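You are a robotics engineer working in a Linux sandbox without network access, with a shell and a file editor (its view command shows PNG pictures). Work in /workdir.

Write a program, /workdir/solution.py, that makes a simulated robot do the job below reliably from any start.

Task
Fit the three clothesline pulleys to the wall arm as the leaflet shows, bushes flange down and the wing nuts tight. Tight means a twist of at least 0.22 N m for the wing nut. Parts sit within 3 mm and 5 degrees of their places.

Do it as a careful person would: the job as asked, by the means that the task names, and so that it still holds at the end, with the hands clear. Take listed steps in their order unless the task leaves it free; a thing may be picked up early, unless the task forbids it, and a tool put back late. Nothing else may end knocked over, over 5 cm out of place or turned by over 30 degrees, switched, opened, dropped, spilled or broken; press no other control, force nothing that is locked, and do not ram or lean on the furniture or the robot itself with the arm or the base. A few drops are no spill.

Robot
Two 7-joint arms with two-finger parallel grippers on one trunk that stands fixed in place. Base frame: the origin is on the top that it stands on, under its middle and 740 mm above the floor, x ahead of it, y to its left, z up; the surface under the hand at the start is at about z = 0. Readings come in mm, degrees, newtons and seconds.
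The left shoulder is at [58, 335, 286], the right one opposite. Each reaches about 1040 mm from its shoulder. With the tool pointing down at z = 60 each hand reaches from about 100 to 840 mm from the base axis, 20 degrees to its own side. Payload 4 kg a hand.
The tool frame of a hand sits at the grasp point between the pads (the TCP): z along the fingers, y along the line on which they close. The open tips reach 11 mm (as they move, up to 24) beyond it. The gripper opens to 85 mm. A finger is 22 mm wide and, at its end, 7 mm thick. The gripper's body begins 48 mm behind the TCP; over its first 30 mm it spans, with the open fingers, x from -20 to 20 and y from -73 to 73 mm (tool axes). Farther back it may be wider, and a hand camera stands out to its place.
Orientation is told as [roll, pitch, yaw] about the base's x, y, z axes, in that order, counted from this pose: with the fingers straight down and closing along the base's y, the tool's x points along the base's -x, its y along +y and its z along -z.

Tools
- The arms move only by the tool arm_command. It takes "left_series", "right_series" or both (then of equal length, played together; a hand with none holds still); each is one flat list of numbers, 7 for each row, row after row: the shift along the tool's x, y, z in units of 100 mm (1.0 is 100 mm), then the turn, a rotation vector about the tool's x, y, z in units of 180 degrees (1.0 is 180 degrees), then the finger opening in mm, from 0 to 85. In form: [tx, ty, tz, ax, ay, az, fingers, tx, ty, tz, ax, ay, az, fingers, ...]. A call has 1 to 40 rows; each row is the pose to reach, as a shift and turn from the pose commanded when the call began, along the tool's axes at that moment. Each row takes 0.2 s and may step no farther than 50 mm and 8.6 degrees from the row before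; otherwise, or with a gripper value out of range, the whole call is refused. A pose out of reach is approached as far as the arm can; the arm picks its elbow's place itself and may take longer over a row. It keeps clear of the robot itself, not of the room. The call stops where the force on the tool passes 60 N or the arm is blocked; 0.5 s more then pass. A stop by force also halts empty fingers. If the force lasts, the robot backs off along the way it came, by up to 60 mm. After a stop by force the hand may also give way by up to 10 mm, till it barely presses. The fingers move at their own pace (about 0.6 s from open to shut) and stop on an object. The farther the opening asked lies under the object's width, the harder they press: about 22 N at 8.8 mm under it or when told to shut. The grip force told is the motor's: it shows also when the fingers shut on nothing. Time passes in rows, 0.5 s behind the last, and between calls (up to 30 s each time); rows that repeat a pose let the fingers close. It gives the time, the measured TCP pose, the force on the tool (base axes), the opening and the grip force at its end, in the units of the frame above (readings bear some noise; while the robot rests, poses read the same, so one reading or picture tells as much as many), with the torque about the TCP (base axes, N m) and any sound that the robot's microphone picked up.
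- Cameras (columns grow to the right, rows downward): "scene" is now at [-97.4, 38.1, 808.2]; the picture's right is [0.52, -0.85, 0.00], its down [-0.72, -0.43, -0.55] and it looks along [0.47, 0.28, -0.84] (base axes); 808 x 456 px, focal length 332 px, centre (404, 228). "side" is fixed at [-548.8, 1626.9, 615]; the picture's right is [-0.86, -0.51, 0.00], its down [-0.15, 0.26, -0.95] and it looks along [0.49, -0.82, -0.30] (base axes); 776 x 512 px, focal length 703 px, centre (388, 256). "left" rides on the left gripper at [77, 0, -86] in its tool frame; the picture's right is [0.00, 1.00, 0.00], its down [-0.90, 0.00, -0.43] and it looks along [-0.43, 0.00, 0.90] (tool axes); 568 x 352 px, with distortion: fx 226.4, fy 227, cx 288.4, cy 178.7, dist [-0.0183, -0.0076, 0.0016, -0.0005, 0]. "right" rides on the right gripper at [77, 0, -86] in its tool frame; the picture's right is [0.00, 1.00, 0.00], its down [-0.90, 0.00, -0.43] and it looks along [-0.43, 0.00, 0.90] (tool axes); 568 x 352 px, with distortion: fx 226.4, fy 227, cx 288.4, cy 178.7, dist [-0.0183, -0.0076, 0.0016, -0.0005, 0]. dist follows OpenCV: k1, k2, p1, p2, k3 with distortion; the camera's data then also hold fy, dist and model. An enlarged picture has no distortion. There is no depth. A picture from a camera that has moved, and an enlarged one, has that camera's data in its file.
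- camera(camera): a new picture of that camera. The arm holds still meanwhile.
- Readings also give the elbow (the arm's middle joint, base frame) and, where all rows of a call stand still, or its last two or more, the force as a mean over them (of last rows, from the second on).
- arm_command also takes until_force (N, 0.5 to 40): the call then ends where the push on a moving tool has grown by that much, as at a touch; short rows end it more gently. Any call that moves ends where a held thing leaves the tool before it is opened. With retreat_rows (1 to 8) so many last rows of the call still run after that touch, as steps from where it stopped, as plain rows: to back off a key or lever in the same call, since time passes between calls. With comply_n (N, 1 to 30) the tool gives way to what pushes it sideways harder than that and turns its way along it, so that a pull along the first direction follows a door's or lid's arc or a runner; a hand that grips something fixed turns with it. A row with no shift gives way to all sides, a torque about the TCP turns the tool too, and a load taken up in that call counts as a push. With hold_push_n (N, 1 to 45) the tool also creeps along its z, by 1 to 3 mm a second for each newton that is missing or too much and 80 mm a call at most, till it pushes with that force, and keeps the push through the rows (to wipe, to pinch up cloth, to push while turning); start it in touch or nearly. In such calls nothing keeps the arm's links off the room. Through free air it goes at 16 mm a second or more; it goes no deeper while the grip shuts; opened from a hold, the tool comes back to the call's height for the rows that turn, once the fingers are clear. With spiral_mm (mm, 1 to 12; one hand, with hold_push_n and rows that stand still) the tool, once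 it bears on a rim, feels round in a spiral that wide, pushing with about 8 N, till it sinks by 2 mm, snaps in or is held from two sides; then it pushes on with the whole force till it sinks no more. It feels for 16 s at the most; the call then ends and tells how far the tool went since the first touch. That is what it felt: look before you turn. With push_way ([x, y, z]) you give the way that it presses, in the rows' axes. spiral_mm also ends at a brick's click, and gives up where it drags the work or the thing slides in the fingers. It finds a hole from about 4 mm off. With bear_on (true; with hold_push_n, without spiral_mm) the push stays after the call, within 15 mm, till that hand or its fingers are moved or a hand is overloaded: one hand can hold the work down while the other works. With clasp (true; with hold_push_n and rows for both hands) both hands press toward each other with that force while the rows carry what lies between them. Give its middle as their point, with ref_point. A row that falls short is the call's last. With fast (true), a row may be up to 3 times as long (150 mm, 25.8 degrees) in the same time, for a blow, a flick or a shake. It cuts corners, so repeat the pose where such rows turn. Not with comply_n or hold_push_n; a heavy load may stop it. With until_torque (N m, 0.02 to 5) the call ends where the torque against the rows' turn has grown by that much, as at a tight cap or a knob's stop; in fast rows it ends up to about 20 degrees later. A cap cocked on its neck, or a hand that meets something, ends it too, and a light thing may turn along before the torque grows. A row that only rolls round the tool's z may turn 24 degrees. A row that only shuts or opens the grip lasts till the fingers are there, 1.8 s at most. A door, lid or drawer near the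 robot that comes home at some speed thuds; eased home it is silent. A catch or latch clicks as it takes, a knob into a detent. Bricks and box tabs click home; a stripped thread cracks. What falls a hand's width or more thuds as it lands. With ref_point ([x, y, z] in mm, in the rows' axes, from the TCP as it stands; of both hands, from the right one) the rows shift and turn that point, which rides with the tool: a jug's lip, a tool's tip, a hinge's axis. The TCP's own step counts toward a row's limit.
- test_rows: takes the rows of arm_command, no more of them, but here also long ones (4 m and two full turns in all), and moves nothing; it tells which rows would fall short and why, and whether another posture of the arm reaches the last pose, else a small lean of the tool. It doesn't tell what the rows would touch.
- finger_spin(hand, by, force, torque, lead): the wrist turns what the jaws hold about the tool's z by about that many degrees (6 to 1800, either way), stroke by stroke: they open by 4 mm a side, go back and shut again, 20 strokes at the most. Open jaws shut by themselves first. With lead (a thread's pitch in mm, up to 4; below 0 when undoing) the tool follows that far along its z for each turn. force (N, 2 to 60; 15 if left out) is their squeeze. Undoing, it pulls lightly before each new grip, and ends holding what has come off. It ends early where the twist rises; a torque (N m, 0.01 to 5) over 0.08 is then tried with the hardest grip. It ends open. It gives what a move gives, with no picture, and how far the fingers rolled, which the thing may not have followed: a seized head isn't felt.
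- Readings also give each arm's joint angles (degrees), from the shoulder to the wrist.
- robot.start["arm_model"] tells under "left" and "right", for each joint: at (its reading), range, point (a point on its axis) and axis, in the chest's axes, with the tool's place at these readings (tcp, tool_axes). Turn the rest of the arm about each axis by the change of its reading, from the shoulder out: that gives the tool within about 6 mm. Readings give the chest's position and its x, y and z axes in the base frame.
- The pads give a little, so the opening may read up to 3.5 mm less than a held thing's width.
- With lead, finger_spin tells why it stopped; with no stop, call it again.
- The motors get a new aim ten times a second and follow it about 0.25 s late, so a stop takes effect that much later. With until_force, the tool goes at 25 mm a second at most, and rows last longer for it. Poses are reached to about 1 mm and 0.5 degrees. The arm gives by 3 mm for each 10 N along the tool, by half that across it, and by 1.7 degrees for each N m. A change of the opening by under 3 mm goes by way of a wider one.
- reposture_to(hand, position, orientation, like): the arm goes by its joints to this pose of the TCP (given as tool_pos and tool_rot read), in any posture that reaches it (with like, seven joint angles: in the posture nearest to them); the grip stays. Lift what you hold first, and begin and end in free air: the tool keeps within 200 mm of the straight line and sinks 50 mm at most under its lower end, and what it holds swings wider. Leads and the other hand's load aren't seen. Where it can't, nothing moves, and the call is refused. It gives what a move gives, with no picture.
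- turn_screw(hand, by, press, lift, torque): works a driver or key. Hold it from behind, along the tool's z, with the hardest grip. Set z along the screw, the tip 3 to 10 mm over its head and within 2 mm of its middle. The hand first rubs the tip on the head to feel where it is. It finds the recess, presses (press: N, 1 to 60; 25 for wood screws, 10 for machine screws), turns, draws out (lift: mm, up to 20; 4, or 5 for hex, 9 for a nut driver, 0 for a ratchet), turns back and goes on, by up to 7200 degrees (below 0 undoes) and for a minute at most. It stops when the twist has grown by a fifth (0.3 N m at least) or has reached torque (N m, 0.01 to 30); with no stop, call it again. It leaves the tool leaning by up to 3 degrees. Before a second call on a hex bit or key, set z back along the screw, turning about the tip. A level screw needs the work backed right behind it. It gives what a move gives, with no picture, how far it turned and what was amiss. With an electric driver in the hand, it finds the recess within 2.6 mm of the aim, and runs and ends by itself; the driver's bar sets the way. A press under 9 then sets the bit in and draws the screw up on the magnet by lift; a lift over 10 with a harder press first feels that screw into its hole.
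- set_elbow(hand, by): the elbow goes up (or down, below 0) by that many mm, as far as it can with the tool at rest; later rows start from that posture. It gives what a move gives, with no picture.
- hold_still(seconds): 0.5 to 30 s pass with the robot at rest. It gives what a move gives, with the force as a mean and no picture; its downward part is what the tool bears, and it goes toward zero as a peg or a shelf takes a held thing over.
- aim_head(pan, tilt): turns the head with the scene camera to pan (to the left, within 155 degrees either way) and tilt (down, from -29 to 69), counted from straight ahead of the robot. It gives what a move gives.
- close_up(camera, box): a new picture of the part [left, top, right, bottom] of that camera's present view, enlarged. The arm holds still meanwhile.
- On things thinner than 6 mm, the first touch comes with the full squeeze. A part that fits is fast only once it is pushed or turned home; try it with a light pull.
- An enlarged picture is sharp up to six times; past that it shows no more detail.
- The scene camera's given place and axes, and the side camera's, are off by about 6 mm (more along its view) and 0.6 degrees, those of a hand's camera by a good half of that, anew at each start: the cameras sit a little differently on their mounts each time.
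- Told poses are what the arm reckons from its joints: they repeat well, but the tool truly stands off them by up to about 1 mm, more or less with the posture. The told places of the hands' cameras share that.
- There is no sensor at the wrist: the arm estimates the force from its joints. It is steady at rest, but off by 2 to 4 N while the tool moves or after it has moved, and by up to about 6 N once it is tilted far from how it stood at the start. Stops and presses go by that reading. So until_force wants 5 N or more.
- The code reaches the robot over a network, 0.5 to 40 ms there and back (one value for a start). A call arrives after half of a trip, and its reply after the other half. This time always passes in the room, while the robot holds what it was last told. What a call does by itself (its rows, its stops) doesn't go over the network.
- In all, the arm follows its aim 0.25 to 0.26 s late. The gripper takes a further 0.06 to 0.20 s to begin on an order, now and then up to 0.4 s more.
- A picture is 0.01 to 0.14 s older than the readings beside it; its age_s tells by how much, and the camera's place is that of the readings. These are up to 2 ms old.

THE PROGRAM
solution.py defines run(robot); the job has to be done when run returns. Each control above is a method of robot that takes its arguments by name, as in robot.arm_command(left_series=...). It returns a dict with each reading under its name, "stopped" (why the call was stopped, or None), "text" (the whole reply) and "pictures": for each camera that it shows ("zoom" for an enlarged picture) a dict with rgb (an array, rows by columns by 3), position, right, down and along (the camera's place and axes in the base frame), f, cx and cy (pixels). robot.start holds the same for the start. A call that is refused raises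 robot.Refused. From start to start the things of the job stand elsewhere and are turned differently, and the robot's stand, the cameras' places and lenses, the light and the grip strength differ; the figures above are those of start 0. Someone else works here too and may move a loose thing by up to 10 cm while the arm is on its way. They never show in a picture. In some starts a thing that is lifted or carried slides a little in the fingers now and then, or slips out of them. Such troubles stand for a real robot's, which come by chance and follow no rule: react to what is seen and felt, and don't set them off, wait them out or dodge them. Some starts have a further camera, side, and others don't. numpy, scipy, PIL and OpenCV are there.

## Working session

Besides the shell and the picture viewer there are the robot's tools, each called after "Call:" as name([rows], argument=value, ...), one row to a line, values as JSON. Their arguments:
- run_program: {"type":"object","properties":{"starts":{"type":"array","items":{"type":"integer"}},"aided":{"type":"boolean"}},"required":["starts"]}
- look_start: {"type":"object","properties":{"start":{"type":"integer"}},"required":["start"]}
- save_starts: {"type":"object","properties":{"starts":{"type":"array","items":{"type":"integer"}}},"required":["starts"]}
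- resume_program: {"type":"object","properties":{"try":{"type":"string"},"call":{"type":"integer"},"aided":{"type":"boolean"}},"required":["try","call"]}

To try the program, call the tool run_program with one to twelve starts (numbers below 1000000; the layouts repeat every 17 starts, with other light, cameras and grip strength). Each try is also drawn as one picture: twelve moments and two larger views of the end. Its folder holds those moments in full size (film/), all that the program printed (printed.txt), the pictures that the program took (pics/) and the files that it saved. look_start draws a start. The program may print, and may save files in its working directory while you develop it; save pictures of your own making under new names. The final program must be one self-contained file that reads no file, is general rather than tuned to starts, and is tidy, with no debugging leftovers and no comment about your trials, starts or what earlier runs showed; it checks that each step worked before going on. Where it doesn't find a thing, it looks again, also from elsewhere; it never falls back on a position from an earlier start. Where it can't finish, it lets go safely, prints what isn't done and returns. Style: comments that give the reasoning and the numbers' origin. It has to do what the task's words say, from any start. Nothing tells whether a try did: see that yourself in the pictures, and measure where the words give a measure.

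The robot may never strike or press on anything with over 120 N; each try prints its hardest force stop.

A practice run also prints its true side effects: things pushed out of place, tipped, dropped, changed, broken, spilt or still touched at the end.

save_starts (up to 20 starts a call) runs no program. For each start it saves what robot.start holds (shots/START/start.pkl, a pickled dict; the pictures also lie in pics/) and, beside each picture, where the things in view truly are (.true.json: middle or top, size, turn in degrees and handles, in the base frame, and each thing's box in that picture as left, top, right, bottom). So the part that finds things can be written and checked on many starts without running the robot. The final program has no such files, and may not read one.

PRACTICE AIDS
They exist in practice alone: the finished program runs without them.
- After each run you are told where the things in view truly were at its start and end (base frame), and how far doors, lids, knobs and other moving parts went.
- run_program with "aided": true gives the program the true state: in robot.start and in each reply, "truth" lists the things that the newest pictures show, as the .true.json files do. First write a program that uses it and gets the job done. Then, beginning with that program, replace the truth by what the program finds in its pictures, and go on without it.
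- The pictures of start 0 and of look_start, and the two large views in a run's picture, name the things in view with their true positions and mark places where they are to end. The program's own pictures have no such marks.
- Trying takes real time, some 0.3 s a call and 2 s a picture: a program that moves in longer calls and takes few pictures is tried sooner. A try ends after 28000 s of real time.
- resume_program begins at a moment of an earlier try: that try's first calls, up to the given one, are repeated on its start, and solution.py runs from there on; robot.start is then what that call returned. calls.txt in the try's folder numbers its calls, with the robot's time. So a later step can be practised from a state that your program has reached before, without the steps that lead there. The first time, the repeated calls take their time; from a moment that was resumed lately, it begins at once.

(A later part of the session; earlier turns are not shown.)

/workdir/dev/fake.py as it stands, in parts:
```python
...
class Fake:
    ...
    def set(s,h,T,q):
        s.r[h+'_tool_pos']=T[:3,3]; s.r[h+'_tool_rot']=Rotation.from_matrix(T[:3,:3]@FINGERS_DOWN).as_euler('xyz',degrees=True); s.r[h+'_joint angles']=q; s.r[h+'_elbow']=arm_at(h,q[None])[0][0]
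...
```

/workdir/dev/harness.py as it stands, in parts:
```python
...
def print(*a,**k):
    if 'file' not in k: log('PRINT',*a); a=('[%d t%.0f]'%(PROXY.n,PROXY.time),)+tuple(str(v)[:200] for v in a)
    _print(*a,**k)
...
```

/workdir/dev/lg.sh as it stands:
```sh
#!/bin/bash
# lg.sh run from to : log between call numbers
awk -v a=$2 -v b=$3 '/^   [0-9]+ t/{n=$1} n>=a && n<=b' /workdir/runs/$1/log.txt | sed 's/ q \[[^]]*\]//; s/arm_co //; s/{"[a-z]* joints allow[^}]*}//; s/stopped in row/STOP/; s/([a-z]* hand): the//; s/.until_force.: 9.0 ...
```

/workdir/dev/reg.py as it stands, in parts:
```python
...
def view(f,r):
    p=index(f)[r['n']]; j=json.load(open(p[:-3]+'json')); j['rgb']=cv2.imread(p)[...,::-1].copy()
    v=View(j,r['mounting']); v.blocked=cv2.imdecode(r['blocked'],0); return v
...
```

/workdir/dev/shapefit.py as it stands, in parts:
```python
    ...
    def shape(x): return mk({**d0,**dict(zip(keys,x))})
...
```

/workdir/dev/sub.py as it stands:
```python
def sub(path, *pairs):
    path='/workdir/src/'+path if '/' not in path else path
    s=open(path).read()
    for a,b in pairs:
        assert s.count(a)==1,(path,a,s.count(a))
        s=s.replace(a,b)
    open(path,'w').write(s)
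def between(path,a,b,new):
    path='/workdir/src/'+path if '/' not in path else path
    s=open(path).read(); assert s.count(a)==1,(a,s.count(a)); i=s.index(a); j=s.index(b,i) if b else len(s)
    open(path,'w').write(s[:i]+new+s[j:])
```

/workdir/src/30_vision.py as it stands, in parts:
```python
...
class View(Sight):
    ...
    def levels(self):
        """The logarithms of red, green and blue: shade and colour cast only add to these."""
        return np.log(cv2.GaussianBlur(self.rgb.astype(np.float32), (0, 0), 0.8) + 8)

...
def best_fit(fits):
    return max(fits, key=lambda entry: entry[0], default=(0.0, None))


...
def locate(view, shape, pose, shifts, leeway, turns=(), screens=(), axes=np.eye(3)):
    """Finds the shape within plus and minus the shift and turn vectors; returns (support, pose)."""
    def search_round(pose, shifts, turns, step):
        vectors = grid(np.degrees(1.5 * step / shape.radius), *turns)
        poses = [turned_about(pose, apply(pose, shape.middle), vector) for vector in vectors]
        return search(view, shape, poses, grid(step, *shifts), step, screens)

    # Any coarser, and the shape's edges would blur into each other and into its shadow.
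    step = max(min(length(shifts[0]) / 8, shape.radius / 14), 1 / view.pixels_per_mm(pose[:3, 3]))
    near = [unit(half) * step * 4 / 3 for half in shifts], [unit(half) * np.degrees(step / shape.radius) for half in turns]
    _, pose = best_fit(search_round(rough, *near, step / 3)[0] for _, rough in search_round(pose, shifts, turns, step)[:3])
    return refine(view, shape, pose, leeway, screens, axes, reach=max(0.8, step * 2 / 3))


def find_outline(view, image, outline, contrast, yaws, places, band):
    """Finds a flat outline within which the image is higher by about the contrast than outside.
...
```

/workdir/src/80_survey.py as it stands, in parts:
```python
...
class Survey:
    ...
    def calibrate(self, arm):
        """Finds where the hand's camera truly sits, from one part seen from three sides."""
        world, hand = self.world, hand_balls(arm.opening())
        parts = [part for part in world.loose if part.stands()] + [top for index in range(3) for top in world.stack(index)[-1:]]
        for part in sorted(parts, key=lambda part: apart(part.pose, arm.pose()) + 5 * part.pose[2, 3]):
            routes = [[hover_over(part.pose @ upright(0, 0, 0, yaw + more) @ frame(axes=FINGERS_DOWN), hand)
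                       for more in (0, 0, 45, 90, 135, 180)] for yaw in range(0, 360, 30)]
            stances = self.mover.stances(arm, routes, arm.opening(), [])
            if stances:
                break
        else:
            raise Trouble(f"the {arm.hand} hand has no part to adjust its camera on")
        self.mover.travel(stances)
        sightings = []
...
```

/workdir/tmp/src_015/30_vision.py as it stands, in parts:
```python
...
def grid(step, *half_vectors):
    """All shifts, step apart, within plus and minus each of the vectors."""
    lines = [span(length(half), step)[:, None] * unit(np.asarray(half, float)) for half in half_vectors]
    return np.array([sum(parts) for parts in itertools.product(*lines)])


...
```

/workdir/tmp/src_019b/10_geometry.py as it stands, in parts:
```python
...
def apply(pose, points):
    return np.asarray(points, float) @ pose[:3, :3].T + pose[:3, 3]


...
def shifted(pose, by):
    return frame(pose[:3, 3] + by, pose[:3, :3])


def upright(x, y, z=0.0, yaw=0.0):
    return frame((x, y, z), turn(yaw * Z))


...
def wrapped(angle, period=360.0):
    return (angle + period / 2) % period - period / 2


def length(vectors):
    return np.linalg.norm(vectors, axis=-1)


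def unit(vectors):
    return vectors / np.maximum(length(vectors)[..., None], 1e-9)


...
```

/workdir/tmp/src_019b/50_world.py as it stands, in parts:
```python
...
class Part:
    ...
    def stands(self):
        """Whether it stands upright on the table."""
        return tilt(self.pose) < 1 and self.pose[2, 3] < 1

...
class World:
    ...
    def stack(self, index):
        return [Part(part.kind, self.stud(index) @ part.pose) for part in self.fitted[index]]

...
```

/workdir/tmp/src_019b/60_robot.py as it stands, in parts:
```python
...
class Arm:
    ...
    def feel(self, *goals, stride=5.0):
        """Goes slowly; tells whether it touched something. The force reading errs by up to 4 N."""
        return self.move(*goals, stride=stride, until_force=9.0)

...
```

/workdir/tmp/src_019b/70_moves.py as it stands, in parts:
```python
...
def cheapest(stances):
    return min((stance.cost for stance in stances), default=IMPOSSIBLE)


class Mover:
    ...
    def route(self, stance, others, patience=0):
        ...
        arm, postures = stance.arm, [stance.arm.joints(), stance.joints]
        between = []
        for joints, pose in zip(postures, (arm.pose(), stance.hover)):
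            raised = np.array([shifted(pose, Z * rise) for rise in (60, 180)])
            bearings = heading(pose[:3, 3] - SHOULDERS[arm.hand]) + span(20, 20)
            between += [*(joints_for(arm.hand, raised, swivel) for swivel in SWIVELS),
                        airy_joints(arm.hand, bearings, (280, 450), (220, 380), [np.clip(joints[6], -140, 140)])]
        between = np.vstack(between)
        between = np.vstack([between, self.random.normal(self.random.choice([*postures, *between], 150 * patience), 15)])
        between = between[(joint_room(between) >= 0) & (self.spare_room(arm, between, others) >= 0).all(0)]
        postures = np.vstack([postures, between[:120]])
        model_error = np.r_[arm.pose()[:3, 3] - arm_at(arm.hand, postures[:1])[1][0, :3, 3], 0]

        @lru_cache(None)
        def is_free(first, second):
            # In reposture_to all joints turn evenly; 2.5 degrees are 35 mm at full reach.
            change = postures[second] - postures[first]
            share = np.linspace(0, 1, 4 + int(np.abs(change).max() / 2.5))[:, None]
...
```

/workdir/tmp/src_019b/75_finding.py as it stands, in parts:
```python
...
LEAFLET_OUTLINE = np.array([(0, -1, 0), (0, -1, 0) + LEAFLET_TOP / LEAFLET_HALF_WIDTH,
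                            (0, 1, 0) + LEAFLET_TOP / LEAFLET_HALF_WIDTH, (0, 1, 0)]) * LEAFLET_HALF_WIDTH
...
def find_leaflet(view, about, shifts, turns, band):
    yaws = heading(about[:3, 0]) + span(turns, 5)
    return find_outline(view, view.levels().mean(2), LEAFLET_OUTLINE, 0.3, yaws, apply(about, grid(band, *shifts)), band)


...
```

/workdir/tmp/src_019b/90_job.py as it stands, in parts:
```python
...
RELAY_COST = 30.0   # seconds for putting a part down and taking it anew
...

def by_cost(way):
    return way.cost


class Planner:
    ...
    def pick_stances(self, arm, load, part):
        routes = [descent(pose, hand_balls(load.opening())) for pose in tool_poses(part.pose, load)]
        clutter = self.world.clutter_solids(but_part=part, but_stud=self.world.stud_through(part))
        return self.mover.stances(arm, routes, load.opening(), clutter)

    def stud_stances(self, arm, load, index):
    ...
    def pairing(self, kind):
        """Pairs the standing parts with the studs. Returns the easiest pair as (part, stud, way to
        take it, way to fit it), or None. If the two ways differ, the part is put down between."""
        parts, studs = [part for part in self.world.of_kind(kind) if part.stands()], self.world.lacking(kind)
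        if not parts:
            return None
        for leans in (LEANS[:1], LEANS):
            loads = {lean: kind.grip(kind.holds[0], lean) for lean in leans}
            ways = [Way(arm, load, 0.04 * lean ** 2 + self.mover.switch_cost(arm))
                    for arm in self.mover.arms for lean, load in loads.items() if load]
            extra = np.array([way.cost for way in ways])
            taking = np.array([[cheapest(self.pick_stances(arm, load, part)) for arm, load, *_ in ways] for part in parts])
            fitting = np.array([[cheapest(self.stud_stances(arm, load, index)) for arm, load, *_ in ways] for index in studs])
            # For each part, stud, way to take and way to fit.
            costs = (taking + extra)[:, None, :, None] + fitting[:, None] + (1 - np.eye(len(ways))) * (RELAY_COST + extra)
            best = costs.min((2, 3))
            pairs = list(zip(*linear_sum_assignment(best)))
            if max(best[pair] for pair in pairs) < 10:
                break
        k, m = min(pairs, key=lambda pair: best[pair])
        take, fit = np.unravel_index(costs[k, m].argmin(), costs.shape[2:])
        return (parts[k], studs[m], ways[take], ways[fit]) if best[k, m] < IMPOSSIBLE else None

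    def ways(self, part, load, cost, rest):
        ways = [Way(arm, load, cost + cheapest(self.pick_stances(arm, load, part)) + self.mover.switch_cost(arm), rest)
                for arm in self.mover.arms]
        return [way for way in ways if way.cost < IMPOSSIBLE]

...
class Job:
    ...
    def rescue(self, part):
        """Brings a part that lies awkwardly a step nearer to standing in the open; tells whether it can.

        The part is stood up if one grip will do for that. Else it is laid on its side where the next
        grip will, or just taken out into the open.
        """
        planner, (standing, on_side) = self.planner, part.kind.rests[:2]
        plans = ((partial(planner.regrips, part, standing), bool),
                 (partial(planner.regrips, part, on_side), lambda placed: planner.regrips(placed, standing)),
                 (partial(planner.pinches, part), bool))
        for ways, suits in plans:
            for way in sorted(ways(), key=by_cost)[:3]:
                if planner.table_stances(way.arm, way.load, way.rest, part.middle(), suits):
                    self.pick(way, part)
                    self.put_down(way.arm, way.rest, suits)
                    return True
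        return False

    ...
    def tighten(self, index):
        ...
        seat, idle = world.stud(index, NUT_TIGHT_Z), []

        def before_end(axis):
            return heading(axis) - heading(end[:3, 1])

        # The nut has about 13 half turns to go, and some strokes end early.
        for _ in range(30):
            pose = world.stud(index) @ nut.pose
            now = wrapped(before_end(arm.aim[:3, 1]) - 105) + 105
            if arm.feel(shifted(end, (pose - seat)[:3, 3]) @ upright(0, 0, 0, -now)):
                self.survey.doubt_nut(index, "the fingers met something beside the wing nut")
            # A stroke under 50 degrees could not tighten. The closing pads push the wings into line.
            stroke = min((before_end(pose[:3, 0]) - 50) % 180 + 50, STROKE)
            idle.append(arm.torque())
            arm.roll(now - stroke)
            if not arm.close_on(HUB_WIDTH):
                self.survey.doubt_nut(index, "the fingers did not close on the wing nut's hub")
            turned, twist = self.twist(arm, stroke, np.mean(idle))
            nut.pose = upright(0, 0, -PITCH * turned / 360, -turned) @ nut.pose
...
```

```bash
cd /workdir && dev/lg.sh 019_start21 322 400 190 | grep -v "^TWIST" | head -120
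```

```text
 locate wing nut 0.85 [417.4 280.2 50.4 -0.1 0.2 -49. ] moved [ 0.4 -0.6 -0. ] true [416.0,281.0] z50.0 yaw -139.0 tilt 0 0.9s
 323 t560 l 1 {f} [417.4,280.1,78.4] [-0.1,0.0,41.0] F [-1.2,0.3,-1.1] T -0.05 op 55.9 
 324 t564 l 15 [417.9,280.3,78.6] [0.1,-0.1,-138.9] F [-0.1,-0.6,-0.1] T -0.08 op 55.9 
 325 t565 l 1 [416.9,281.0,77.9] [-0.1,-0.3,-138.8] F [-0.9,0.9,0.1] T -0.07 op 17.0 
 326 t566 l 1 [416.9,280.9,77.9] [0.0,-0.2,-138.8] F [-2.8,1.4,9.5] T -0.08 op 17.0 
 327 t570 l 15 {t} [415.3,279.5,77.8] [0.0,0.0,41.1] F [-6.7,-1.9,11.1] T -0.01 op 17.0 
 328 t571 l 1 [415.3,279.5,77.7] [0.0,-0.1,41.1] F [-0.6,-1.6,0.6] T -0.06 op 55.9 
 twist -> (179.94,0.05) 0.0s
 locate wing nut 0.85 [418. 279.7 49.5 0.1 -0.2 131. ] moved [ 0.6 -0.5 -0.3] true [416.0,280.0] z50.0 yaw 41.0 tilt 0 1.0s
 331 t574 l 1 {f} [417.7,279.6,77.4] [0.0,-0.1,41.1] F [-1.3,-1.5,-0.6] T -0.11 op 55.9 
 332 t577 l 15 [418.3,279.8,77.2] [0.2,0.3,-139.0] F [1.0,0.9,0.1] T -0.03 op 55.9 
 333 t579 l 1 [416.9,280.3,77.1] [-0.1,-0.2,-139.0] F [-2.5,1.2,0.7] T -0.09 op 17.0 
 334 t579 l 1 [416.9,280.2,77.1] [-0.1,-0.2,-139.0] F [-6.3,1.6,12.5] T -0.08 op 17.0 
 335 t583 l 15 {t} [416.3,279.2,76.7] [0.1,0.0,41.3] F [-8.1,1.7,11.3] T -0.1 op 17.0 
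 336 t584 l 1 [416.3,279.2,76.7] [0.0,0.0,41.3] F [-0.7,-1.1,-0.1] T -0.08 op 55.9 
 twist -> (179.92,-0.02) 0.0s
 locate wing nut 0.85 [418.5 279.1 49.2 -0.1 0.2 -48.6] moved [ 0.5 -0.6 0.3] true [417.0,280.0] z49.0 yaw -138.0 tilt 0 1.0s
 339 t587 l 1 {f} [418.6,279.3,76.5] [0.0,0.0,41.3] F [-0.4,-0.3,-0.3] T 0.0 op 55.9 
 340 t591 l 16 [418.6,278.7,76.2] [0.0,-0.2,-138.6] F [0.7,-2.3,-0.8] T -0.02 op 55.9 
 341 t592 l 1 [417.7,279.3,76.3] [-0.1,-0.3,-138.5] F [-1.4,-0.6,-0.3] T 0.01 op 17.0 
 342 t593 l 1 [417.7,279.3,76.3] [-0.1,-0.3,-138.5] F [-4.8,-0.8,9.5] T 0.02 op 17.0 
 343 t596 l 16 {t} [417.0,278.5,75.5] [0.1,0.0,41.0] F [-6.0,-0.6,7.0] T 0.12 op 17.0 
 344 t598 l 1 [417.0,278.5,75.5] [0.1,0.0,41.1] F [0.7,0.0,-1.1] T -0.09 op 55.9 
 twist -> (180.39,0.21) 0.0s
 locate wing nut 0.86 [419.2 278.1 48.3 0.1 -0.1 131.3] moved [ 0.7 -1. -0.2] true [418.0,279.0] z49.0 yaw 41.0 tilt 0 0.9s
 347 t600 l 1 {f} [419.1,277.9,75.6] [0.1,0.0,41.1] F [0.6,0.5,-0.4] T -0.02 op 55.9 
 348 t604 l 16 [419.0,277.7,75.6] [0.2,-0.1,-138.7] F [1.1,0.1,-0.7] T -0.02 op 55.9 
 349 t606 l 1 [418.2,278.6,75.4] [0.1,-0.2,-138.7] F [-0.7,2.8,-0.3] T 0.02 op 17.0 
 350 t606 l 1 [418.3,278.6,75.4] [0.1,-0.2,-138.7] F [-3.9,2.0,9.8] T 0.05 op 17.0 
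 351 t610 l 16 {t} [417.6,277.8,75.0] [0.1,-0.2,41.2] F [-7.0,0.0,11.5] T -0.1 op 17.0 
 352 t612 l 1 [417.6,277.8,75.0] [0.0,-0.2,41.2] F [0.0,-0.2,0.0] T 0.01 op 55.9 
 twist -> (180.22,-0.11) 0.0s
 locate wing nut 0.86 [419.9 277.3 47.7 -0.1 0.2 -48.7] moved [ 0.7 -0.8 0. ] true [418.0,278.0] z48.0 yaw -139.0 tilt 0 1.1s
 355 t614 l 1 {f} [420.0,276.8,75.0] [0.1,-0.1,41.2] F [-0.8,-0.4,-0.4] T -0.04 op 55.9 
 356 t618 l 16 [419.6,277.2,75.3] [0.2,-0.2,-138.4] F [-0.5,0.0,-0.5] T 0.02 op 55.9 
 357 t619 l 1 [418.5,278.1,75.2] [-0.2,-0.2,-138.6] F [-2.6,2.0,0.0] T -0.02 op 17.0 
 358 t620 l 1 [418.5,278.1,75.1] [-0.2,-0.2,-138.6] F [-5.8,2.2,9.8] T -0.04 op 17.0 
 359 t624 l 16 {t} [417.9,277.2,74.7] [0.2,-0.1,41.2] F [-7.2,-0.1,11.0] T 0.02 op 17.0 
 360 t625 l 1 [417.8,277.3,74.7] [0.1,-0.1,41.2] F [0.3,-0.8,-0.3] T -0.01 op 55.9 
 twist -> (180.21,0.03) 0.0s
 locate wing nut 0.83 [420.2 277.2 47. 0.1 -0.3 131.4] moved [ 0.4 -0.1 -0.1] true [419.0,278.0] z47.0 yaw 41.0 tilt 0 1.1s
 363 t628 l 1 {f} [420.0,277.5,74.5] [0.1,-0.1,41.2] F [0.8,-1.3,-1.0] T 0.07 op 55.9 
 364 t632 l 16 [420.6,276.9,74.8] [-0.1,0.0,-138.2] F [0.3,-2.1,0.3] T -0.03 op 55.9 
 365 t634 l 1 [419.6,277.7,74.4] [-0.3,-0.1,-138.5] F [-1.0,0.6,0.4] T 0.09 op 17.0 
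 366 t634 l 1 [419.6,277.7,74.4] [-0.3,-0.1,-138.5] F [-4.0,0.4,10.8] T 0.13 op 17.0 
 367 t638 l 16 {t} [418.4,276.4,73.7] [0.1,0.1,41.2] F [-6.0,-0.9,10.4] T 0.0 op 17.0 
 368 t640 l 1 [418.4,276.4,73.7] [0.1,0.1,41.2] F [0.2,-0.6,-0.2] T -0.04 op 55.9 
 twist -> (180.39,0.04) 0.0s
 locate wing nut 0.83 [421.3 276.5 46.5 -0. 0.1 -48.7] moved [ 1. -0.8 0.1] true [419.0,277.0] z47.0 yaw -139.0 tilt 0 1.1s
 371 t642 l 1 {f} [421.4,276.4,73.9] [0.1,0.1,41.2] F [0.1,-1.0,-0.3] T 0.0 op 55.9 
 372 t646 l 16 [421.4,276.7,73.5] [0.1,0.0,-138.5] F [0.7,-0.9,-0.8] T 0.05 op 55.9 
 373 t647 l 1 [420.4,277.4,73.8] [0.1,-0.1,-138.5] F [-1.2,1.0,-1.0] T -0.01 op 17.0 
 374 t648 l 1 [420.4,277.4,73.8] [0.1,0.0,-138.5] F [-2.8,1.5,8.3] T -0.03 op 17.0 
 375 t652 l 16 {t} [419.6,275.5,73.3] [0.1,0.0,41.0] F [-4.9,-0.8,9.4] T 0.03 op 17.0 
 376 t653 l 1 [419.6,275.5,73.3] [0.1,0.0,41.0] F [1.6,-0.8,-1.9] T -0.04 op 55.9 
 twist -> (180.21,0.07) 0.0s
 locate wing nut 0.82 [422.9 276. 45.9 0.1 -0.1 131. ] moved [ 1.6 -0.4 0.1] true [421.0,277.0] z46.0 yaw 41.0 tilt 0 1.1s
 379 t656 l 1 {f} [423.0,276.1,73.0] [0.1,0.0,41.0] F [1.1,-0.4,-1.7] T -0.01 op 55.9 
 380 t660 l 15 [423.0,275.9,73.4] [0.1,0.0,-139.0] F [0.5,-0.8,-0.4] T -0.01 op 55.9 
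 381 t661 l 1 [422.1,276.7,73.8] [0.0,0.0,-138.9] F [-1.5,0.5,0.9] T 0.02 op 17.0 
 382 t661 l 1 [422.1,276.7,73.8] [0.0,0.0,-138.9] F [-3.8,1.0,12.9] T 0.03 op 17.0 
 383 t665 l 15 {t} [420.6,275.1,73.2] [0.1,0.1,41.2] F [-6.1,-1.7,11.6] T -0.1 op 17.0 
 384 t666 l 1 [420.6,275.1,73.1] [0.1,0.1,41.2] F [0.8,-0.5,0.4] T -0.1 op 55.9 
 twist -> (179.92,0.00) 0.0s
 locate wing nut 0.83 [423.4 275.4 45.2 0. 0.3 -48.8] moved [ 0.5 -0.7 -0.1] true [422.0,276.0] z45.0 yaw -139.0 tilt 0 1.1s
 387 t669 l 1 {f} [423.7,275.1,72.0] [0.1,0.2,41.2] F [0.8,-0.3,-0.3] T -0.05 op 55.9 
 388 t673 l 16 [423.7,274.9,72.5] [0.0,-0.2,-138.6] F [0.6,-1.1,-0.2] T 0.05 op 55.9 
 389 t674 l 1 [422.8,275.8,72.4] [-0.2,-0.2,-138.6] F [-1.0,0.4,0.7] T -0.05 op 17.0 
 390 t675 l 1 [422.8,275.8,72.4] [-0.2,-0.2,-138.6] F [-2.4,0.7,10.2] T -0.04 op 17.0 
 391 t679 l 16 {t} [422.4,275.3,72.3] [0.2,0.0,42.0] F [0.8,-0.1,0.6] T -0.04 op 16.3 STOP 16 torque grew by the amount asked; the commanded pose is now the measured one 
 392 t680 l 1 [422.4,275.3,72.3] [0.2,0.0,42.0] F [-1.3,1.3,11.0] T -0.06 op 16.3 
 393 t681 l 1 [422.5,275.2,72.2] [0.2,-0.2,39.6] F [-2.3,1.9,13.1] T 0.26 op 16.3 
 394 t682 l 1 [422.4,275.2,72.2] [0.1,-0.2,39.7] F [1.0,0.5,0.5] T 0.01 op 56.2 
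 twist -> (182.17,0.25) 0.0s
 locate wing nut 0.88 [424.2 274.5 44.7 -0.1 -0.1 155.8] moved [ 0.8 -0.8 0.2] true [422.0,275.0] z45.0 yaw 66.0 tilt 0 1.1s
 397 t685 l 1 {f} [423.8,274.6,72.3] [0.1,-0.1,39.2] F [0.2,-0.7,0.3] T 0.0 op 56.2 
 398 t689 l 18 [424.2,274.3,72.4] [0.1,-0.1,-113.9] F [1.0,0.1,-0.8] T -0.14 op 56.2 
 399 t691 l 1 [423.1,274.9,72.1] [0.0,-0.1,-114.0] F [-1.7,0.1,-0.4] T -0.01 op 17.0 
 400 t691 l 1 [423.1,274.9,72.1] [0.0,-0.1,-114.0] F [-4.8,0.8,12.2] T -0.02 op 17.0 
```

```bash
cd /workdir && python3 - <<'E'
import sys; sys.path.insert(0,'dev')
from sub import *
sub('src/90_job.py',
("""            now = wrapped(before_end(arm.aim[:3, 1]) - 105) + 105
            if arm.feel(shifted(end, (pose - seat)[:3, 3]) @ upright(0, 0, 0, -now)):
""","""            # Each stroke draws the light wall arm into line with the hand. If the hand followed
            # every picture, the camera's error of up to 2 mm would walk the wall arm away.
            offset = (pose - seat)[:3, 3]
            offset[:2] -= unit(offset[:2]) * min(length(offset[:2]), 2.5)
            now = wrapped(before_end(arm.aim[:3, 1]) - 105) + 105
            if arm.feel(shifted(end, offset) @ upright(0, 0, 0, -now)):
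"""))
E
dev/mk.sh; for x in "21 549 562" "27 596 622" "28 566 577" "33 160 172" "33 252 264"; do set -- $x; echo "=== $1"; dev/lg.sh 019_start$1 $2 $3 200 | grep -v "clue\|locate\|identify"; done
```

```text
=== 21
 find_deck -> (0.8857553,[388.64 315.99 0. 0. 0. -49. ]) 0.3s
STEP at call 549 real 1608 cpu 120 [4,4,3] [array([-2.2,2.8,-3.2]),array([ 0.6,-1.8,-2.5])] loose 1
SEARCH wing nut
BEST_SHIFT
 best_shift -> arr(3,) 0.0s
PAIRING wing nut
 pairing -> (wing nut[ 40. -216. 0. -83.] tilt 0,2,(left,load(w41 lean 5),1.00,None),(left,load(w41 lean 5),1.00,None)) 0.4s
PICK (left,load(w41 lean 5),1.00,None) wing nut[ 40. -216. 0. -83.] tilt 0
 550 t936 l 1 [314.1,448.0,380.3] [0.0,0.0,-154.8] F [1.1,1.8,0.1] T 0.01 op 55.1 
TRAVEL 1 stances
MAKE_ROOM right stance(left [ 41. -217. 24. 180. 5. 97.] q[ 69. 46. -42. 87. 37. 57. 142.] cost 9.9)
 551 t937 repost r 0 [313.5,-211.3,379.9] [-0.2,0.1,-155.3] F [1.7,-0.7,1.1] T 0.14 op 77.0 
 make_room -> (arr(7,),arr(7,),arr(7,)) 0.2s
 552 t942 repost l 0 [372.3,123.6,311.2] [0.2,-0.1,76.5] F [1.2,-0.1,0.4] T 0.0 op 55.1 
 553 t946 repost l 0 [43.8,-119.8,220.1] [-0.1,0.1,-52.0] F [1.6,-0.4,-1.2] T -0.17 op 55.1 
 554 t948 repost l 0 [40.5,-217.1,116.4] [0.0,-4.9,-83.1] F [1.4,-0.5,0.4] T -0.04 op 55.1 
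 travel -> stance(left [ 41. -217. 24. 180. 5. 97.] q[ 69. 46. -42. 87. 37. 57. 142.] cost 9.9) 0.2s
SCAN left
TRAVEL ()
PRINT Trying anew: no posture with a free way to it reaches the place.
STEP at call 557 real 1626 cpu 122 [4,4,3] [array([-2.2,2.8,-3.2]),array([ 0.6,-1.8,-2.5])] loose 1
SEARCH wing nut
BEST_SHIFT
 best_shift -> arr(3,) 0.0s
PAIRING wing nut
 pairing -> (wing nut[ 44. -211. 0. 85.] tilt 0,2,(left,load(w41 lean 25),25.00,None),(left,load(w41 lean 25),25.00,None)) 0.4s
PICK (left,load(w41 lean 25),25.00,None) wing nut[ 44. -211. 0. 85.] tilt 0
TRAVEL 1 stances
 558 t953 repost l 0 [44.5,-208.8,117.4] [0.2,-24.9,-95.1] F [1.7,0.0,1.3] T -0.14 op 55.1 
 travel -> stance(left [ 44. -208. 26. 180. 25. 85.] q[ 58. 40. -49. 111. 69. 30. 123.] cost 3.0) 0.0s
SCAN left
 562 t960 l 20 {f} [44.4,-209.0,25.5] [0.2,-24.9,-97.9] F [2.6,-0.5,-0.7] T -0.12 op 55.1 
=== 27
RESCUE wing nut[ 287. -134. 9. 117.] tilt 95
PICK (left,load(w41 lean 66),13.91,arr(3,3)) wing nut[ 287. -134. 9. 117.] tilt 95
TRAVEL 3 stances
MAKE_ROOM right stance(left [ 296. -152. 26. 180. 29. -63.] q[ 73. 67. 32. 40. -25. 107. 11.] cost 3.4)
 599 t1080 repost r 0 [11.6,-54.4,380.0] [0.1,0.0,-79.8] F [0.4,-0.6,-0.2] T 0.1 op 56.3 
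 make_room -> (arr(7,),arr(7,)) 1.1s
 600 t1083 repost l 0 [296.6,-151.4,116.7] [-0.1,-28.6,116.9] F [1.5,-0.9,-0.8] T -0.03 op 55.7 
 travel -> stance(left [ 296. -152. 26. 180. 29. -63.] q[ 73. 67. 32. 40. -25. 107. 11.] cost 3.4) 1.1s
SCAN left
TRAVEL ()
PRINT Trying anew: no posture with a free way to it reaches the place.
STEP at call 603 real 1887 cpu 155 [3,4,4] [array([-0.9,1.8,-2.5]),array([ 0.4,-2.5,-0.5])] loose 1
SEARCH wing nut
RESCUE wing nut[ 291. -135. 9. 118.] tilt 99
PICK (left,load(w41 lean 72),15.39,arr(3,3)) wing nut[ 291. -135. 9. 118.] tilt 99
TRAVEL 3 stances
 604 t1087 repost l 0 [300.1,-151.5,177.8] [0.1,-26.7,117.8] F [0.9,-0.9,-0.5] T -0.06 op 55.7 
 605 t1089 repost l 0 [299.5,-151.2,117.2] [0.1,-26.9,117.7] F [0.7,-2.1,0.0] T -0.08 op 55.7 
 travel -> stance(left [ 300. -152. 26. 180. 27. -62.] q[ 53. 65. -33. 43. 24. 104. -13.] cost 3.0) 0.0s
SCAN left
 609 t1095 l 20 {f} [300.1,-151.4,26.0] [0.1,-26.9,117.7] F [1.5,-1.0,0.0] T 0.01 op 55.7 
 610 t1096 l 1 [300.4,-152.6,29.8] [0.2,-26.6,117.8] F [2.0,0.2,3.7] T -0.02 op 11.7 STOP 1 held thing left the tool; the commanded pose is now the measured one 
PRINT Trying anew: the left arm did not get there: STOP 1 held thing left the tool; the commanded pose is now the measured one.
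 611 t1098 l 1 [300.5,-152.6,29.9] [0.3,-26.7,117.7] F [2.0,-0.7,-1.5] T -0.05 op 55.7 
 612 t1100 l 8 [299.5,-152.7,114.5] [0.3,-26.6,117.7] F [0.6,-2.2,-1.9] T -0.13 op 55.7 
STEP at call 612 real 1908 cpu 156 [3,4,4] [array([-0.9,1.8,-2.5]),array([ 0.4,-2.5,-0.5])] loose 1
SEARCH wing nut
RESCUE wing nut[ 291. -135. 9. 118.] tilt 99
PICK (left,load(w41 lean 90),18.39,arr(3,3)) wing nut[ 291. -135. 9. 118.] tilt 99
TRAVEL 1 stances
 613 t1103 repost l 0 [297.2,-145.9,116.5] [0.0,-8.8,118.0] F [0.5,-0.3,-1.3] T 0.05 op 55.7 
 travel -> stance(left [ 297. -146. 25. -180. 9. -62.] q[63. 46. -0. 73. -0. 70. -1.] cost 0.0) 0.0s
SCAN left
TRAVEL 1 stances
 617 t1116 repost l 0 [292.4,-153.3,116.3] [0.0,-7.5,26.5] F [0.4,-0.6,-0.9] T -0.04 op 55.7 
 travel -> stance(left [ 292. -154. 25. -180. 8. -154.] q[69. 42. -0. 83. 9. 57. 80.] cost 0.0) 0.0s
SCAN left
 621 t1128 l 20 {f} [291.4,-154.1,24.3] [0.0,-8.5,26.0] F [0.0,-0.1,1.2] T 0.07 op 55.7 
 622 t1130 l 1 [292.2,-154.0,24.9] [-0.1,-8.5,26.0] F [0.4,-2.0,0.9] T 0.12 op 40.5 
=== 28
 find_deck -> (0.7379279,[383.4 96.49 0. 0. 0. -78.5 ]) 0.2s
STEP at call 566 real 1683 cpu 133 [4,4,3] [array([ 1.3,0.1,-1.8]),array([-1. ,-0.3,2. ])] loose 1
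SEARCH wing nut
BEST_SHIFT
 best_shift -> arr(3,) 0.0s
PAIRING wing nut
 pairing -> (wing nut[134. -29. 0. -57.] tilt 0,2,(right,load(w41 lean 5),1.00,None),(right,load(w41 lean 5),1.00,None)) 0.6s
PICK (right,load(w41 lean 5),1.00,None) wing nut[134. -29. 0. -57.] tilt 0
 567 t976 r 1 [450.0,-148.1,380.1] [0.1,-0.1,-155.0] F [-1.4,2.8,1.0] T 0.1 op 54.7 
TRAVEL 1 stances
 568 t979 repost r 0 [267.3,-4.7,209.2] [-1.1,-11.9,171.3] F [0.6,0.9,0.1] T 0.26 op 54.7 
 569 t982 repost r 0 [133.0,-28.6,116.2] [-0.2,-5.1,123.2] F [1.1,1.7,0.1] T 0.21 op 54.7 
 travel -> stance(right [ 133. -28. 24. -180. 5. -57.] q[121. 30. 65. 130. -48. 45. -79.] cost 9.3) 0.0s
SCAN right
TRAVEL ()
PRINT Trying anew: no posture with a free way to it reaches the place.
STEP at call 572 real 1699 cpu 135 [4,4,3] [array([ 1.3,0.1,-1.8]),array([-1. ,-0.3,2. ])] loose 1
SEARCH wing nut
BEST_SHIFT
 best_shift -> arr(3,) 0.0s
PAIRING wing nut
 pairing -> (wing nut[132. -34. 0. -48.] tilt 0,2,(right,load(w41 lean 17),11.56,None),(right,load(w41 lean 17),11.56,None)) 0.6s
PICK (right,load(w41 lean 17),11.56,None) wing nut[132. -34. 0. -48.] tilt 0
TRAVEL 2 stances
 573 t988 repost r 0 [132.4,-34.8,176.8] [0.1,-17.2,131.4] F [-0.2,0.3,-2.0] T 0.32 op 54.7 
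 574 t989 repost r 0 [132.5,-35.0,116.9] [0.0,-17.2,131.7] F [1.2,1.9,-1.3] T 0.38 op 54.7 
 travel -> stance(right [133. -35. 26. 180. 17. -48.] q[ 60. 16. -0. 136. -37. 28. -75.] cost 4.7) 0.0s
SCAN right
=== 33
 inspect_stud -> True 0.2s
STEP at call 161 real 441 cpu 45 [2,2,1] [array([-2. ,2.5,-3.3]),array([0.,0.,0.])] loose 7
SEARCH sheave
PAIRING sheave
 pairing -> (sheave[229. 432. 0. 10.] tilt 0,2,(left,load(w48 lean 17),11.56,None),(left,load(w48 lean 17),11.56,None)) 0.6s
PICK (left,load(w48 lean 17),11.56,None) sheave[229. 432. 0. 10.] tilt 0
TRAVEL 8 stances
 162 t266 repost l 0 [228.6,431.9,116.1] [0.0,-16.8,-170.6] F [0.9,-0.4,0.6] T 0.09 op 62.1 
 travel -> stance(left [229. 432. 25. 180. 17. 10.] q[-24. 18. -0. 133. 6. 46. 10.] cost 0.0) 0.0s
SCAN left
 166 t272 l 20 {f} [227.4,433.8,24.3] [0.2,-17.3,-173.6] F [0.3,0.4,1.0] T 0.22 op 62.1 
 167 t274 l 1 [227.2,433.7,24.2] [0.1,-16.9,-173.6] F [0.2,-0.2,0.4] T -0.1 op 46.7 
 168 t276 l 10 [227.2,433.5,135.7] [0.1,-16.9,-173.6] F [-0.2,0.1,-0.6] T 0.03 op 46.7 
MOUNT left 2
TRAVEL ()
PRINT Trying anew: no posture with a free way to it reaches the place.
STEP at call 168 real 456 cpu 45 [2,2,1] [array([-2. ,2.5,-3.3]),array([0.,0.,0.])] loose 6
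PUT_DOWN left
TRAVEL 10 stances
 169 t278 repost l 0 [270.2,369.8,135.1] [0.2,-16.8,150.1] F [0.5,1.8,-0.3] T 0.09 op 46.7 
 travel -> stance(left [270. 370. 25. 180. 17. -30.] q[ 1. 15. -0. 130. 11. 50. 21.] cost 0.0) 0.0s
SCAN left
REFIT_LOAD left
=== 33
 inspect_stud -> True 2.8s
STEP at call 252 real 652 cpu 62 [3,3,2] [array([-2. ,2.5,-3.3]),array([ 1.7,1.8,-0.1])] loose 4
SEARCH guard
PAIRING guard
 pairing -> (guard[107. 155. 0. 46.] tilt 0,2,(right,load(w63 lean 0),0.00,None),(right,load(w63 lean 0),0.00,None)) 0.0s
PICK (right,load(w63 lean 0),0.00,None) guard[107. 155. 0. 46.] tilt 0
TRAVEL 2 stances
MAKE_ROOM left stance(right [107. 155. 24. 180. -0. 46.] q[ 85. 36. -0. 94. 0. 49. -38.] cost 1.1)
 253 t420 repost l 0 [240.1,545.0,379.7] [-0.1,0.0,-130.2] F [-0.1,-0.3,-0.2] T -0.07 op 62.9 
 make_room -> (arr(7,),arr(7,)) 0.0s
 254 t422 repost r 0 [106.2,154.3,109.6] [-0.2,0.0,-134.0] F [1.1,0.8,0.3] T -0.1 op 77.2 
 travel -> stance(right [107. 155. 24. 180. -0. 46.] q[ 85. 36. -0. 94. 0. 49. -38.] cost 1.1) 0.1s
SCAN right
 258 t429 r 20 {f} [106.8,156.4,23.3] [-0.1,0.0,-119.7] F [0.9,0.0,0.4] T -0.13 op 77.2 
 259 t430 r 1 [106.8,156.4,24.4] [-0.1,0.0,-119.7] F [1.0,0.2,0.5] T -0.16 op 63.2 
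 260 t432 r 8 [105.9,156.1,120.5] [-0.1,0.0,-119.7] F [0.2,-0.3,-0.9] T -0.15 op 63.2 
MOUNT right 2
TRAVEL ()
PRINT Trying anew: no posture with a free way to it reaches the place.
STEP at call 260 real 673 cpu 63 [3,3,2] [array([-2. ,2.5,-3.3]),array([ 1.7,1.8,-0.1])] loose 3
PUT_DOWN right
TRAVEL 2 stances
 261 t436 repost r 0 [169.4,120.2,119.7] [0.0,-0.1,179.9] F [-0.3,0.5,-0.3] T -0.11 op 63.2 
 travel -> stance(right [170. 120. 24. 180. 0. -0.] q[ 76. 33. 0. 99. -0. 48. -76.] cost 0.0) 0.0s
SCAN right
REFIT_LOAD right
```

```bash
cd /workdir && cat src/*.py > tmp/final.py && awk 'length>120{print FILENAME": "FNR": "length}' src/*.py; python3 - <<'E'
import ast,re,collections
src=open('/workdir/tmp/final.py').read(); t=ast.parse(src)
used=collections.Counter()
for n in ast.walk(t):
    if isinstance(n,ast.Name) and isinstance(n.ctx,ast.Load): used[n.id]+=1
    if isinstance(n,ast.Attribute) and isinstance(n.ctx,ast.Load): used[n.attr]+=1
defs=set()
for n in ast.walk(t):
    if isinstance(n,(ast.FunctionDef,ast.ClassDef)): defs.add(n.name)
    if isinstance(n,ast.Name) and isinstance(n.ctx,ast.Store): defs.add(n.id)
    if isinstance(n,ast.Attribute) and isinstance(n.ctx,ast.Store): defs.add(n.attr)
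    if isinstance(n,ast.alias): defs.add(n.asname or n.name)
print('unused',[d for d in sorted(defs) if not used[d]])
for f in ast.walk(t):
    if isinstance(f,ast.FunctionDef):
        loads={n.id for n in ast.walk(f) if isinstance(n,ast.Name) and isinstance(n.ctx,ast.Load)}
        st={n.id for n in ast.walk(f) if isinstance(n,ast.Name) and isinstance(n.ctx,ast.Store)}|{a.arg for a in f.args.args}
        u=st-loads-{'_','self'}
        if u: print(f.name,u)
import builtins
args={a.arg for f in ast.walk(t) if isinstance(f,(ast.FunctionDef,ast.Lambda)) for a in f.args.args+f.args.kwonlyargs+[x for x in (f.args.vararg,f.args.kwarg) if x]}
print('undefined',{n.id for n in ast.walk(t) if isinstance(n,ast.Name) and n.id not in defs|args|set(dir(builtins))})
E
(python3 dev/fake.py 0 1 2 3 4 5 6 7 > tmp/a.txt 2>&1 & python3 dev/fake.py 8 9 10 11 12 13 14 15 16 > tmp/b.txt 2>&1; wait; cat tmp/a.txt tmp/b.txt)
```

```text
src/30_vision.py: 208: 123
src/30_vision.py: 209: 123
src/70_moves.py: 140: 121
src/75_finding.py: 52: 121
src/80_survey.py: 216: 128
src/90_job.py: 121: 123
src/90_job.py: 122: 126
src/90_job.py: 124: 122
unused ['_', 'run']
undefined {'refusal', 'trouble'}
0 robot 338 s, cpu 8 OK bL bR. bR25. sL. sL sL gL gL gL5 wL TL(0) wL. TL(0) wL TL(0)
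1 robot 344 s, cpu 11 OK bL bL5 bL5 sL5 sL10 sR10. gR gR gR wR TR(0) wR TR(0) wL. TL(0)
2 robot 362 s, cpu 11 OK bR. bR bL25. sL5 sR5.. sL17. gL gL gL10 wL. TL(0) wL TL(0) wL TL(2).
3 robot 365 s, cpu 6 OK bR. bR bL. sL sL sR. gR gR10 gR10 wR TR(0) wR TR(0) wR TR(0)
4 robot 411 s, cpu 11 OK bR bL5. bL10 sL sL5 sL10 gL5 gR. gL25. SHIFT[30. 10.] wL5 TL(0) wL TL(0) wL17. TL(4)
5 robot 423 s, cpu 16 OK bL5 bL17 bL33.> bR5.. sR5 sR. sL5. gL5. gR5. gR. SHIFT[-10. -40.] wR TR(0) wR5.. TR(5) wR5 TR(0)
6 robot 350 s, cpu 8 OK bL bL10 bR10. sR sL. sL gL gL gL. wL TL(0) wL. TL(0) wL TL(0).
7 robot 370 s, cpu 9 OK bL bL bL10 sL5 sL5 sL10 gL gL. gR. wR TR(0) wR TR(0) wL. TL(3).
8 robot 355 s, cpu 13 OK bL. bR. bL17. sL sL sL5 gL. gL gL wL TL(0) wL TL(0) wL TL(0)
9 robot 462 s, cpu 13 OK bR. bR10. bL17. sL5 sR. sL33.> sR5. gR gR5. gL5. wL. TL(0) wL. TL(0) wR.. TR(0)
10 robot 404 s, cpu 11 OK bL bR10.. bL25. sL5 sL10 sR.. gR. gR gR10. SHIFT[  0. -40.] wR TR(0) wR.. TR(12) wL. TL(0)
11 robot 368 s, cpu 11 OK bL bR. bL17. sL sL5 sR5. gR gR. gL. wL. TR(0) wR. TR(0) wR10 TR(0)
12 robot 357 s, cpu 8 OK bR. bR10 bL. sL sL5 sR5. gR gR gR wR TR(0) wR5 TR(0) wR TR(0)
13 robot 427 s, cpu 15 OK bR10. bL25. bR40.> bR sR5 sR5 sR17. gR5 gR gL25. wL TL(0) wL. TL(0) wR. TR(0)
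14 robot 424 s, cpu 24 OK bR. bR5 bL5.. sL5 sL sR10.. gR5. gR5 gL5. wL.. TR(0) wR.. TR(7) wL17. TL(4)
15 robot 403 s, cpu 12 OK bR. bR bR17.. sR10.. sL5. sL17 gL10 gR. gR. wR.. TR(7) wR5.. TR(12) wL5... TR(0)
16 robot 386 s, cpu 10 OK bL bL5. bL17 sL sL5 sR17.. gR gR gR10. wR TR(0) wR TR(0) wR17.. TR(11)
```

```bash
cd /workdir && python3 - <<'E'
import sys; sys.path.insert(0,'dev')
from sub import *
sub('src/30_vision.py',
("""    near = [unit(half) * step * 4 / 3 for half in shifts], [unit(half) * np.degrees(step / shape.radius) for half in turns]
    _, pose = best_fit(search_round(rough, *near, step / 3)[0] for _, rough in search_round(pose, shifts, turns, step)[:3])
""","""    near_shifts = [unit(half) * step * 4 / 3 for half in shifts]
    near_turns = [unit(half) * np.degrees(step / shape.radius) for half in turns]
    _, pose = best_fit(search_round(rough, near_shifts, near_turns, step / 3)[0]
                       for _, rough in search_round(pose, shifts, turns, step)[:3])
"""))
sub('src/70_moves.py',
("""        between = np.vstack([between, self.random.normal(self.random.choice([*postures, *between], 150 * patience), 15)])
""","""        scattered = self.random.normal(self.random.choice([*postures, *between], 150 * patience), 15)
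        between = np.vstack([between, scattered])
"""))
sub('src/75_finding.py',
("""    return find_outline(view, view.levels().mean(2), LEAFLET_OUTLINE, 0.3, yaws, apply(about, grid(band, *shifts)), band)
""","""    places = apply(about, grid(band, *shifts))
    return find_outline(view, view.levels().mean(2), LEAFLET_OUTLINE, 0.3, yaws, places, band)
"""))
sub('src/80_survey.py',
("""        parts = [part for part in world.loose if part.stands()] + [top for index in range(3) for top in world.stack(index)[-1:]]
""","""        parts = [part for part in world.loose if part.stands()]
        parts += [top for index in range(3) for top in world.stack(index)[-1:]]
"""))
sub('src/90_job.py',
("""            taking = np.array([[cheapest(self.pick_stances(arm, load, part)) for arm, load, *_ in ways] for part in parts])
            fitting = np.array([[cheapest(self.stud_stances(arm, load, index)) for arm, load, *_ in ways] for index in studs])
            # For each part, stud, way to take and way to fit.
            costs = (taking + extra)[:, None, :, None] + fitting[:, None] + (1 - np.eye(len(ways))) * (RELAY_COST + extra)
""","""            taking, fitting = (np.array([[cheapest(stances(way.arm, way.load, goal)) for way in ways] for goal in goals])
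                               for stances, goals in ((self.pick_stances, parts), (self.stud_stances, studs)))
            relaying = (1 - np.eye(len(ways))) * (RELAY_COST + extra)
            # For each part, stud, way to take and way to fit.
            costs = (taking + extra)[:, None, :, None] + fitting[:, None] + relaying
"""))
E
awk 'length>120{print FILENAME": "FNR": "length}' src/*.py; sed -n 112,132p src/90_job.py
```

```text
src/90_job.py: 121: 121
        take it, way to fit it), or None. If the two ways differ, the part is put down between."""
        parts, studs = [part for part in self.world.of_kind(kind) if part.stands()], self.world.lacking(kind)
        if not parts:
            return None
        for leans in (LEANS[:1], LEANS):
            loads = {lean: kind.grip(kind.holds[0], lean) for lean in leans}
            ways = [Way(arm, load, 0.04 * lean ** 2 + self.mover.switch_cost(arm))
                    for arm in self.mover.arms for lean, load in loads.items() if load]
            extra = np.array([way.cost for way in ways])
            taking, fitting = (np.array([[cheapest(stances(way.arm, way.load, goal)) for way in ways] for goal in goals])
                               for stances, goals in ((self.pick_stances, parts), (self.stud_stances, studs)))
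            relaying = (1 - np.eye(len(ways))) * (RELAY_COST + extra)
            # For each part, stud, way to take and way to fit.
            costs = (taking + extra)[:, None, :, None] + fitting[:, None] + relaying
            best = costs.min((2, 3))
            pairs = list(zip(*linear_sum_assignment(best)))
            if max(best[pair] for pair in pairs) < 10:
                break
        k, m = min(pairs, key=lambda pair: best[pair])
        take, fit = np.unravel_index(costs[k, m].argmin(), costs.shape[2:])
        return (parts[k], studs[m], ways[take], ways[fit]) if best[k, m] < IMPOSSIBLE else None
```

```bash
cd /workdir && python3 - <<'E'
import sys; sys.path.insert(0,'dev')
from sub import *
sub('src/90_job.py',
("""            taking, fitting = (np.array([[cheapest(stances(way.arm, way.load, goal)) for way in ways] for goal in goals])
                               for stances, goals in ((self.pick_stances, parts), (self.stud_stances, studs)))
""","""            taking, fitting = cost_table(self.pick_stances, ways, parts), cost_table(self.stud_stances, ways, studs)
"""),
("""def by_cost(way):
    return way.cost
""","""def cost_table(stances, ways, goals):
    return np.array([[cheapest(stances(way.arm, way.load, goal)) for way in ways] for goal in goals])
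"""),
("sorted(ways(), key=by_cost)[:3]","sorted(ways(), key=lambda way: way.cost)[:3]"))
E
dev/mk.sh; python3 dev/fake.py 5 9; ls tmp | grep -i leaf; ls runs/019_start19/pics | head -20
```

```text
5 robot 423 s, cpu 16 OK bL5 bL17 bL33.> bR5.. sR5 sR. sL5. gL5. gR5. gR. SHIFT[-10. -40.] wR TR(0) wR5.. TR(5) wR5 TR(0)
9 robot 462 s, cpu 13 OK bR. bR10. bL17. sL5 sR. sL33.> sR5. gR gR5. gL5. wL. TL(0) wL. TL(0) wR.. TR(0)
000_left.json
000_left.png
000_right.json
000_right.png
000_scene.json
000_scene.png
000_side.json
000_side.png
004_zoom.json
004_zoom.png
007_zoom.json
007_zoom.png
009_zoom.json
009_zoom.png
015_zoom.json
015_zoom.png
019_zoom.json
019_zoom.png
023_zoom.json
023_zoom.png
```

```bash
cd /workdir && python3 - <<'E'
import cv2,numpy as np
a=cv2.imread('runs/019_start19/pics/015_zoom.png'); b=cv2.imread('start0/pics/000_left.png'); print(a.shape,b.shape)
cv2.imwrite('tmp/leaf.png',cv2.resize(a,None,fx=2.5,fy=2.5,interpolation=cv2.INTER_CUBIC))
E
ls runs | head -20; ls runs/001*/pics | head -20
```

```text
(351, 568, 3) (352, 568, 3)
002_start0
003_start0
004_start0
005_start0
006_start0
007_start0
008_start0
009_start0
010_start0
011_start0
012_start0
012_start1
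012_start13
012_start2
012_start6
012_start8
014_start0
015_start0
015_start10
015_start13ls: cannot access 'runs/001*/pics': No such file or directory
```

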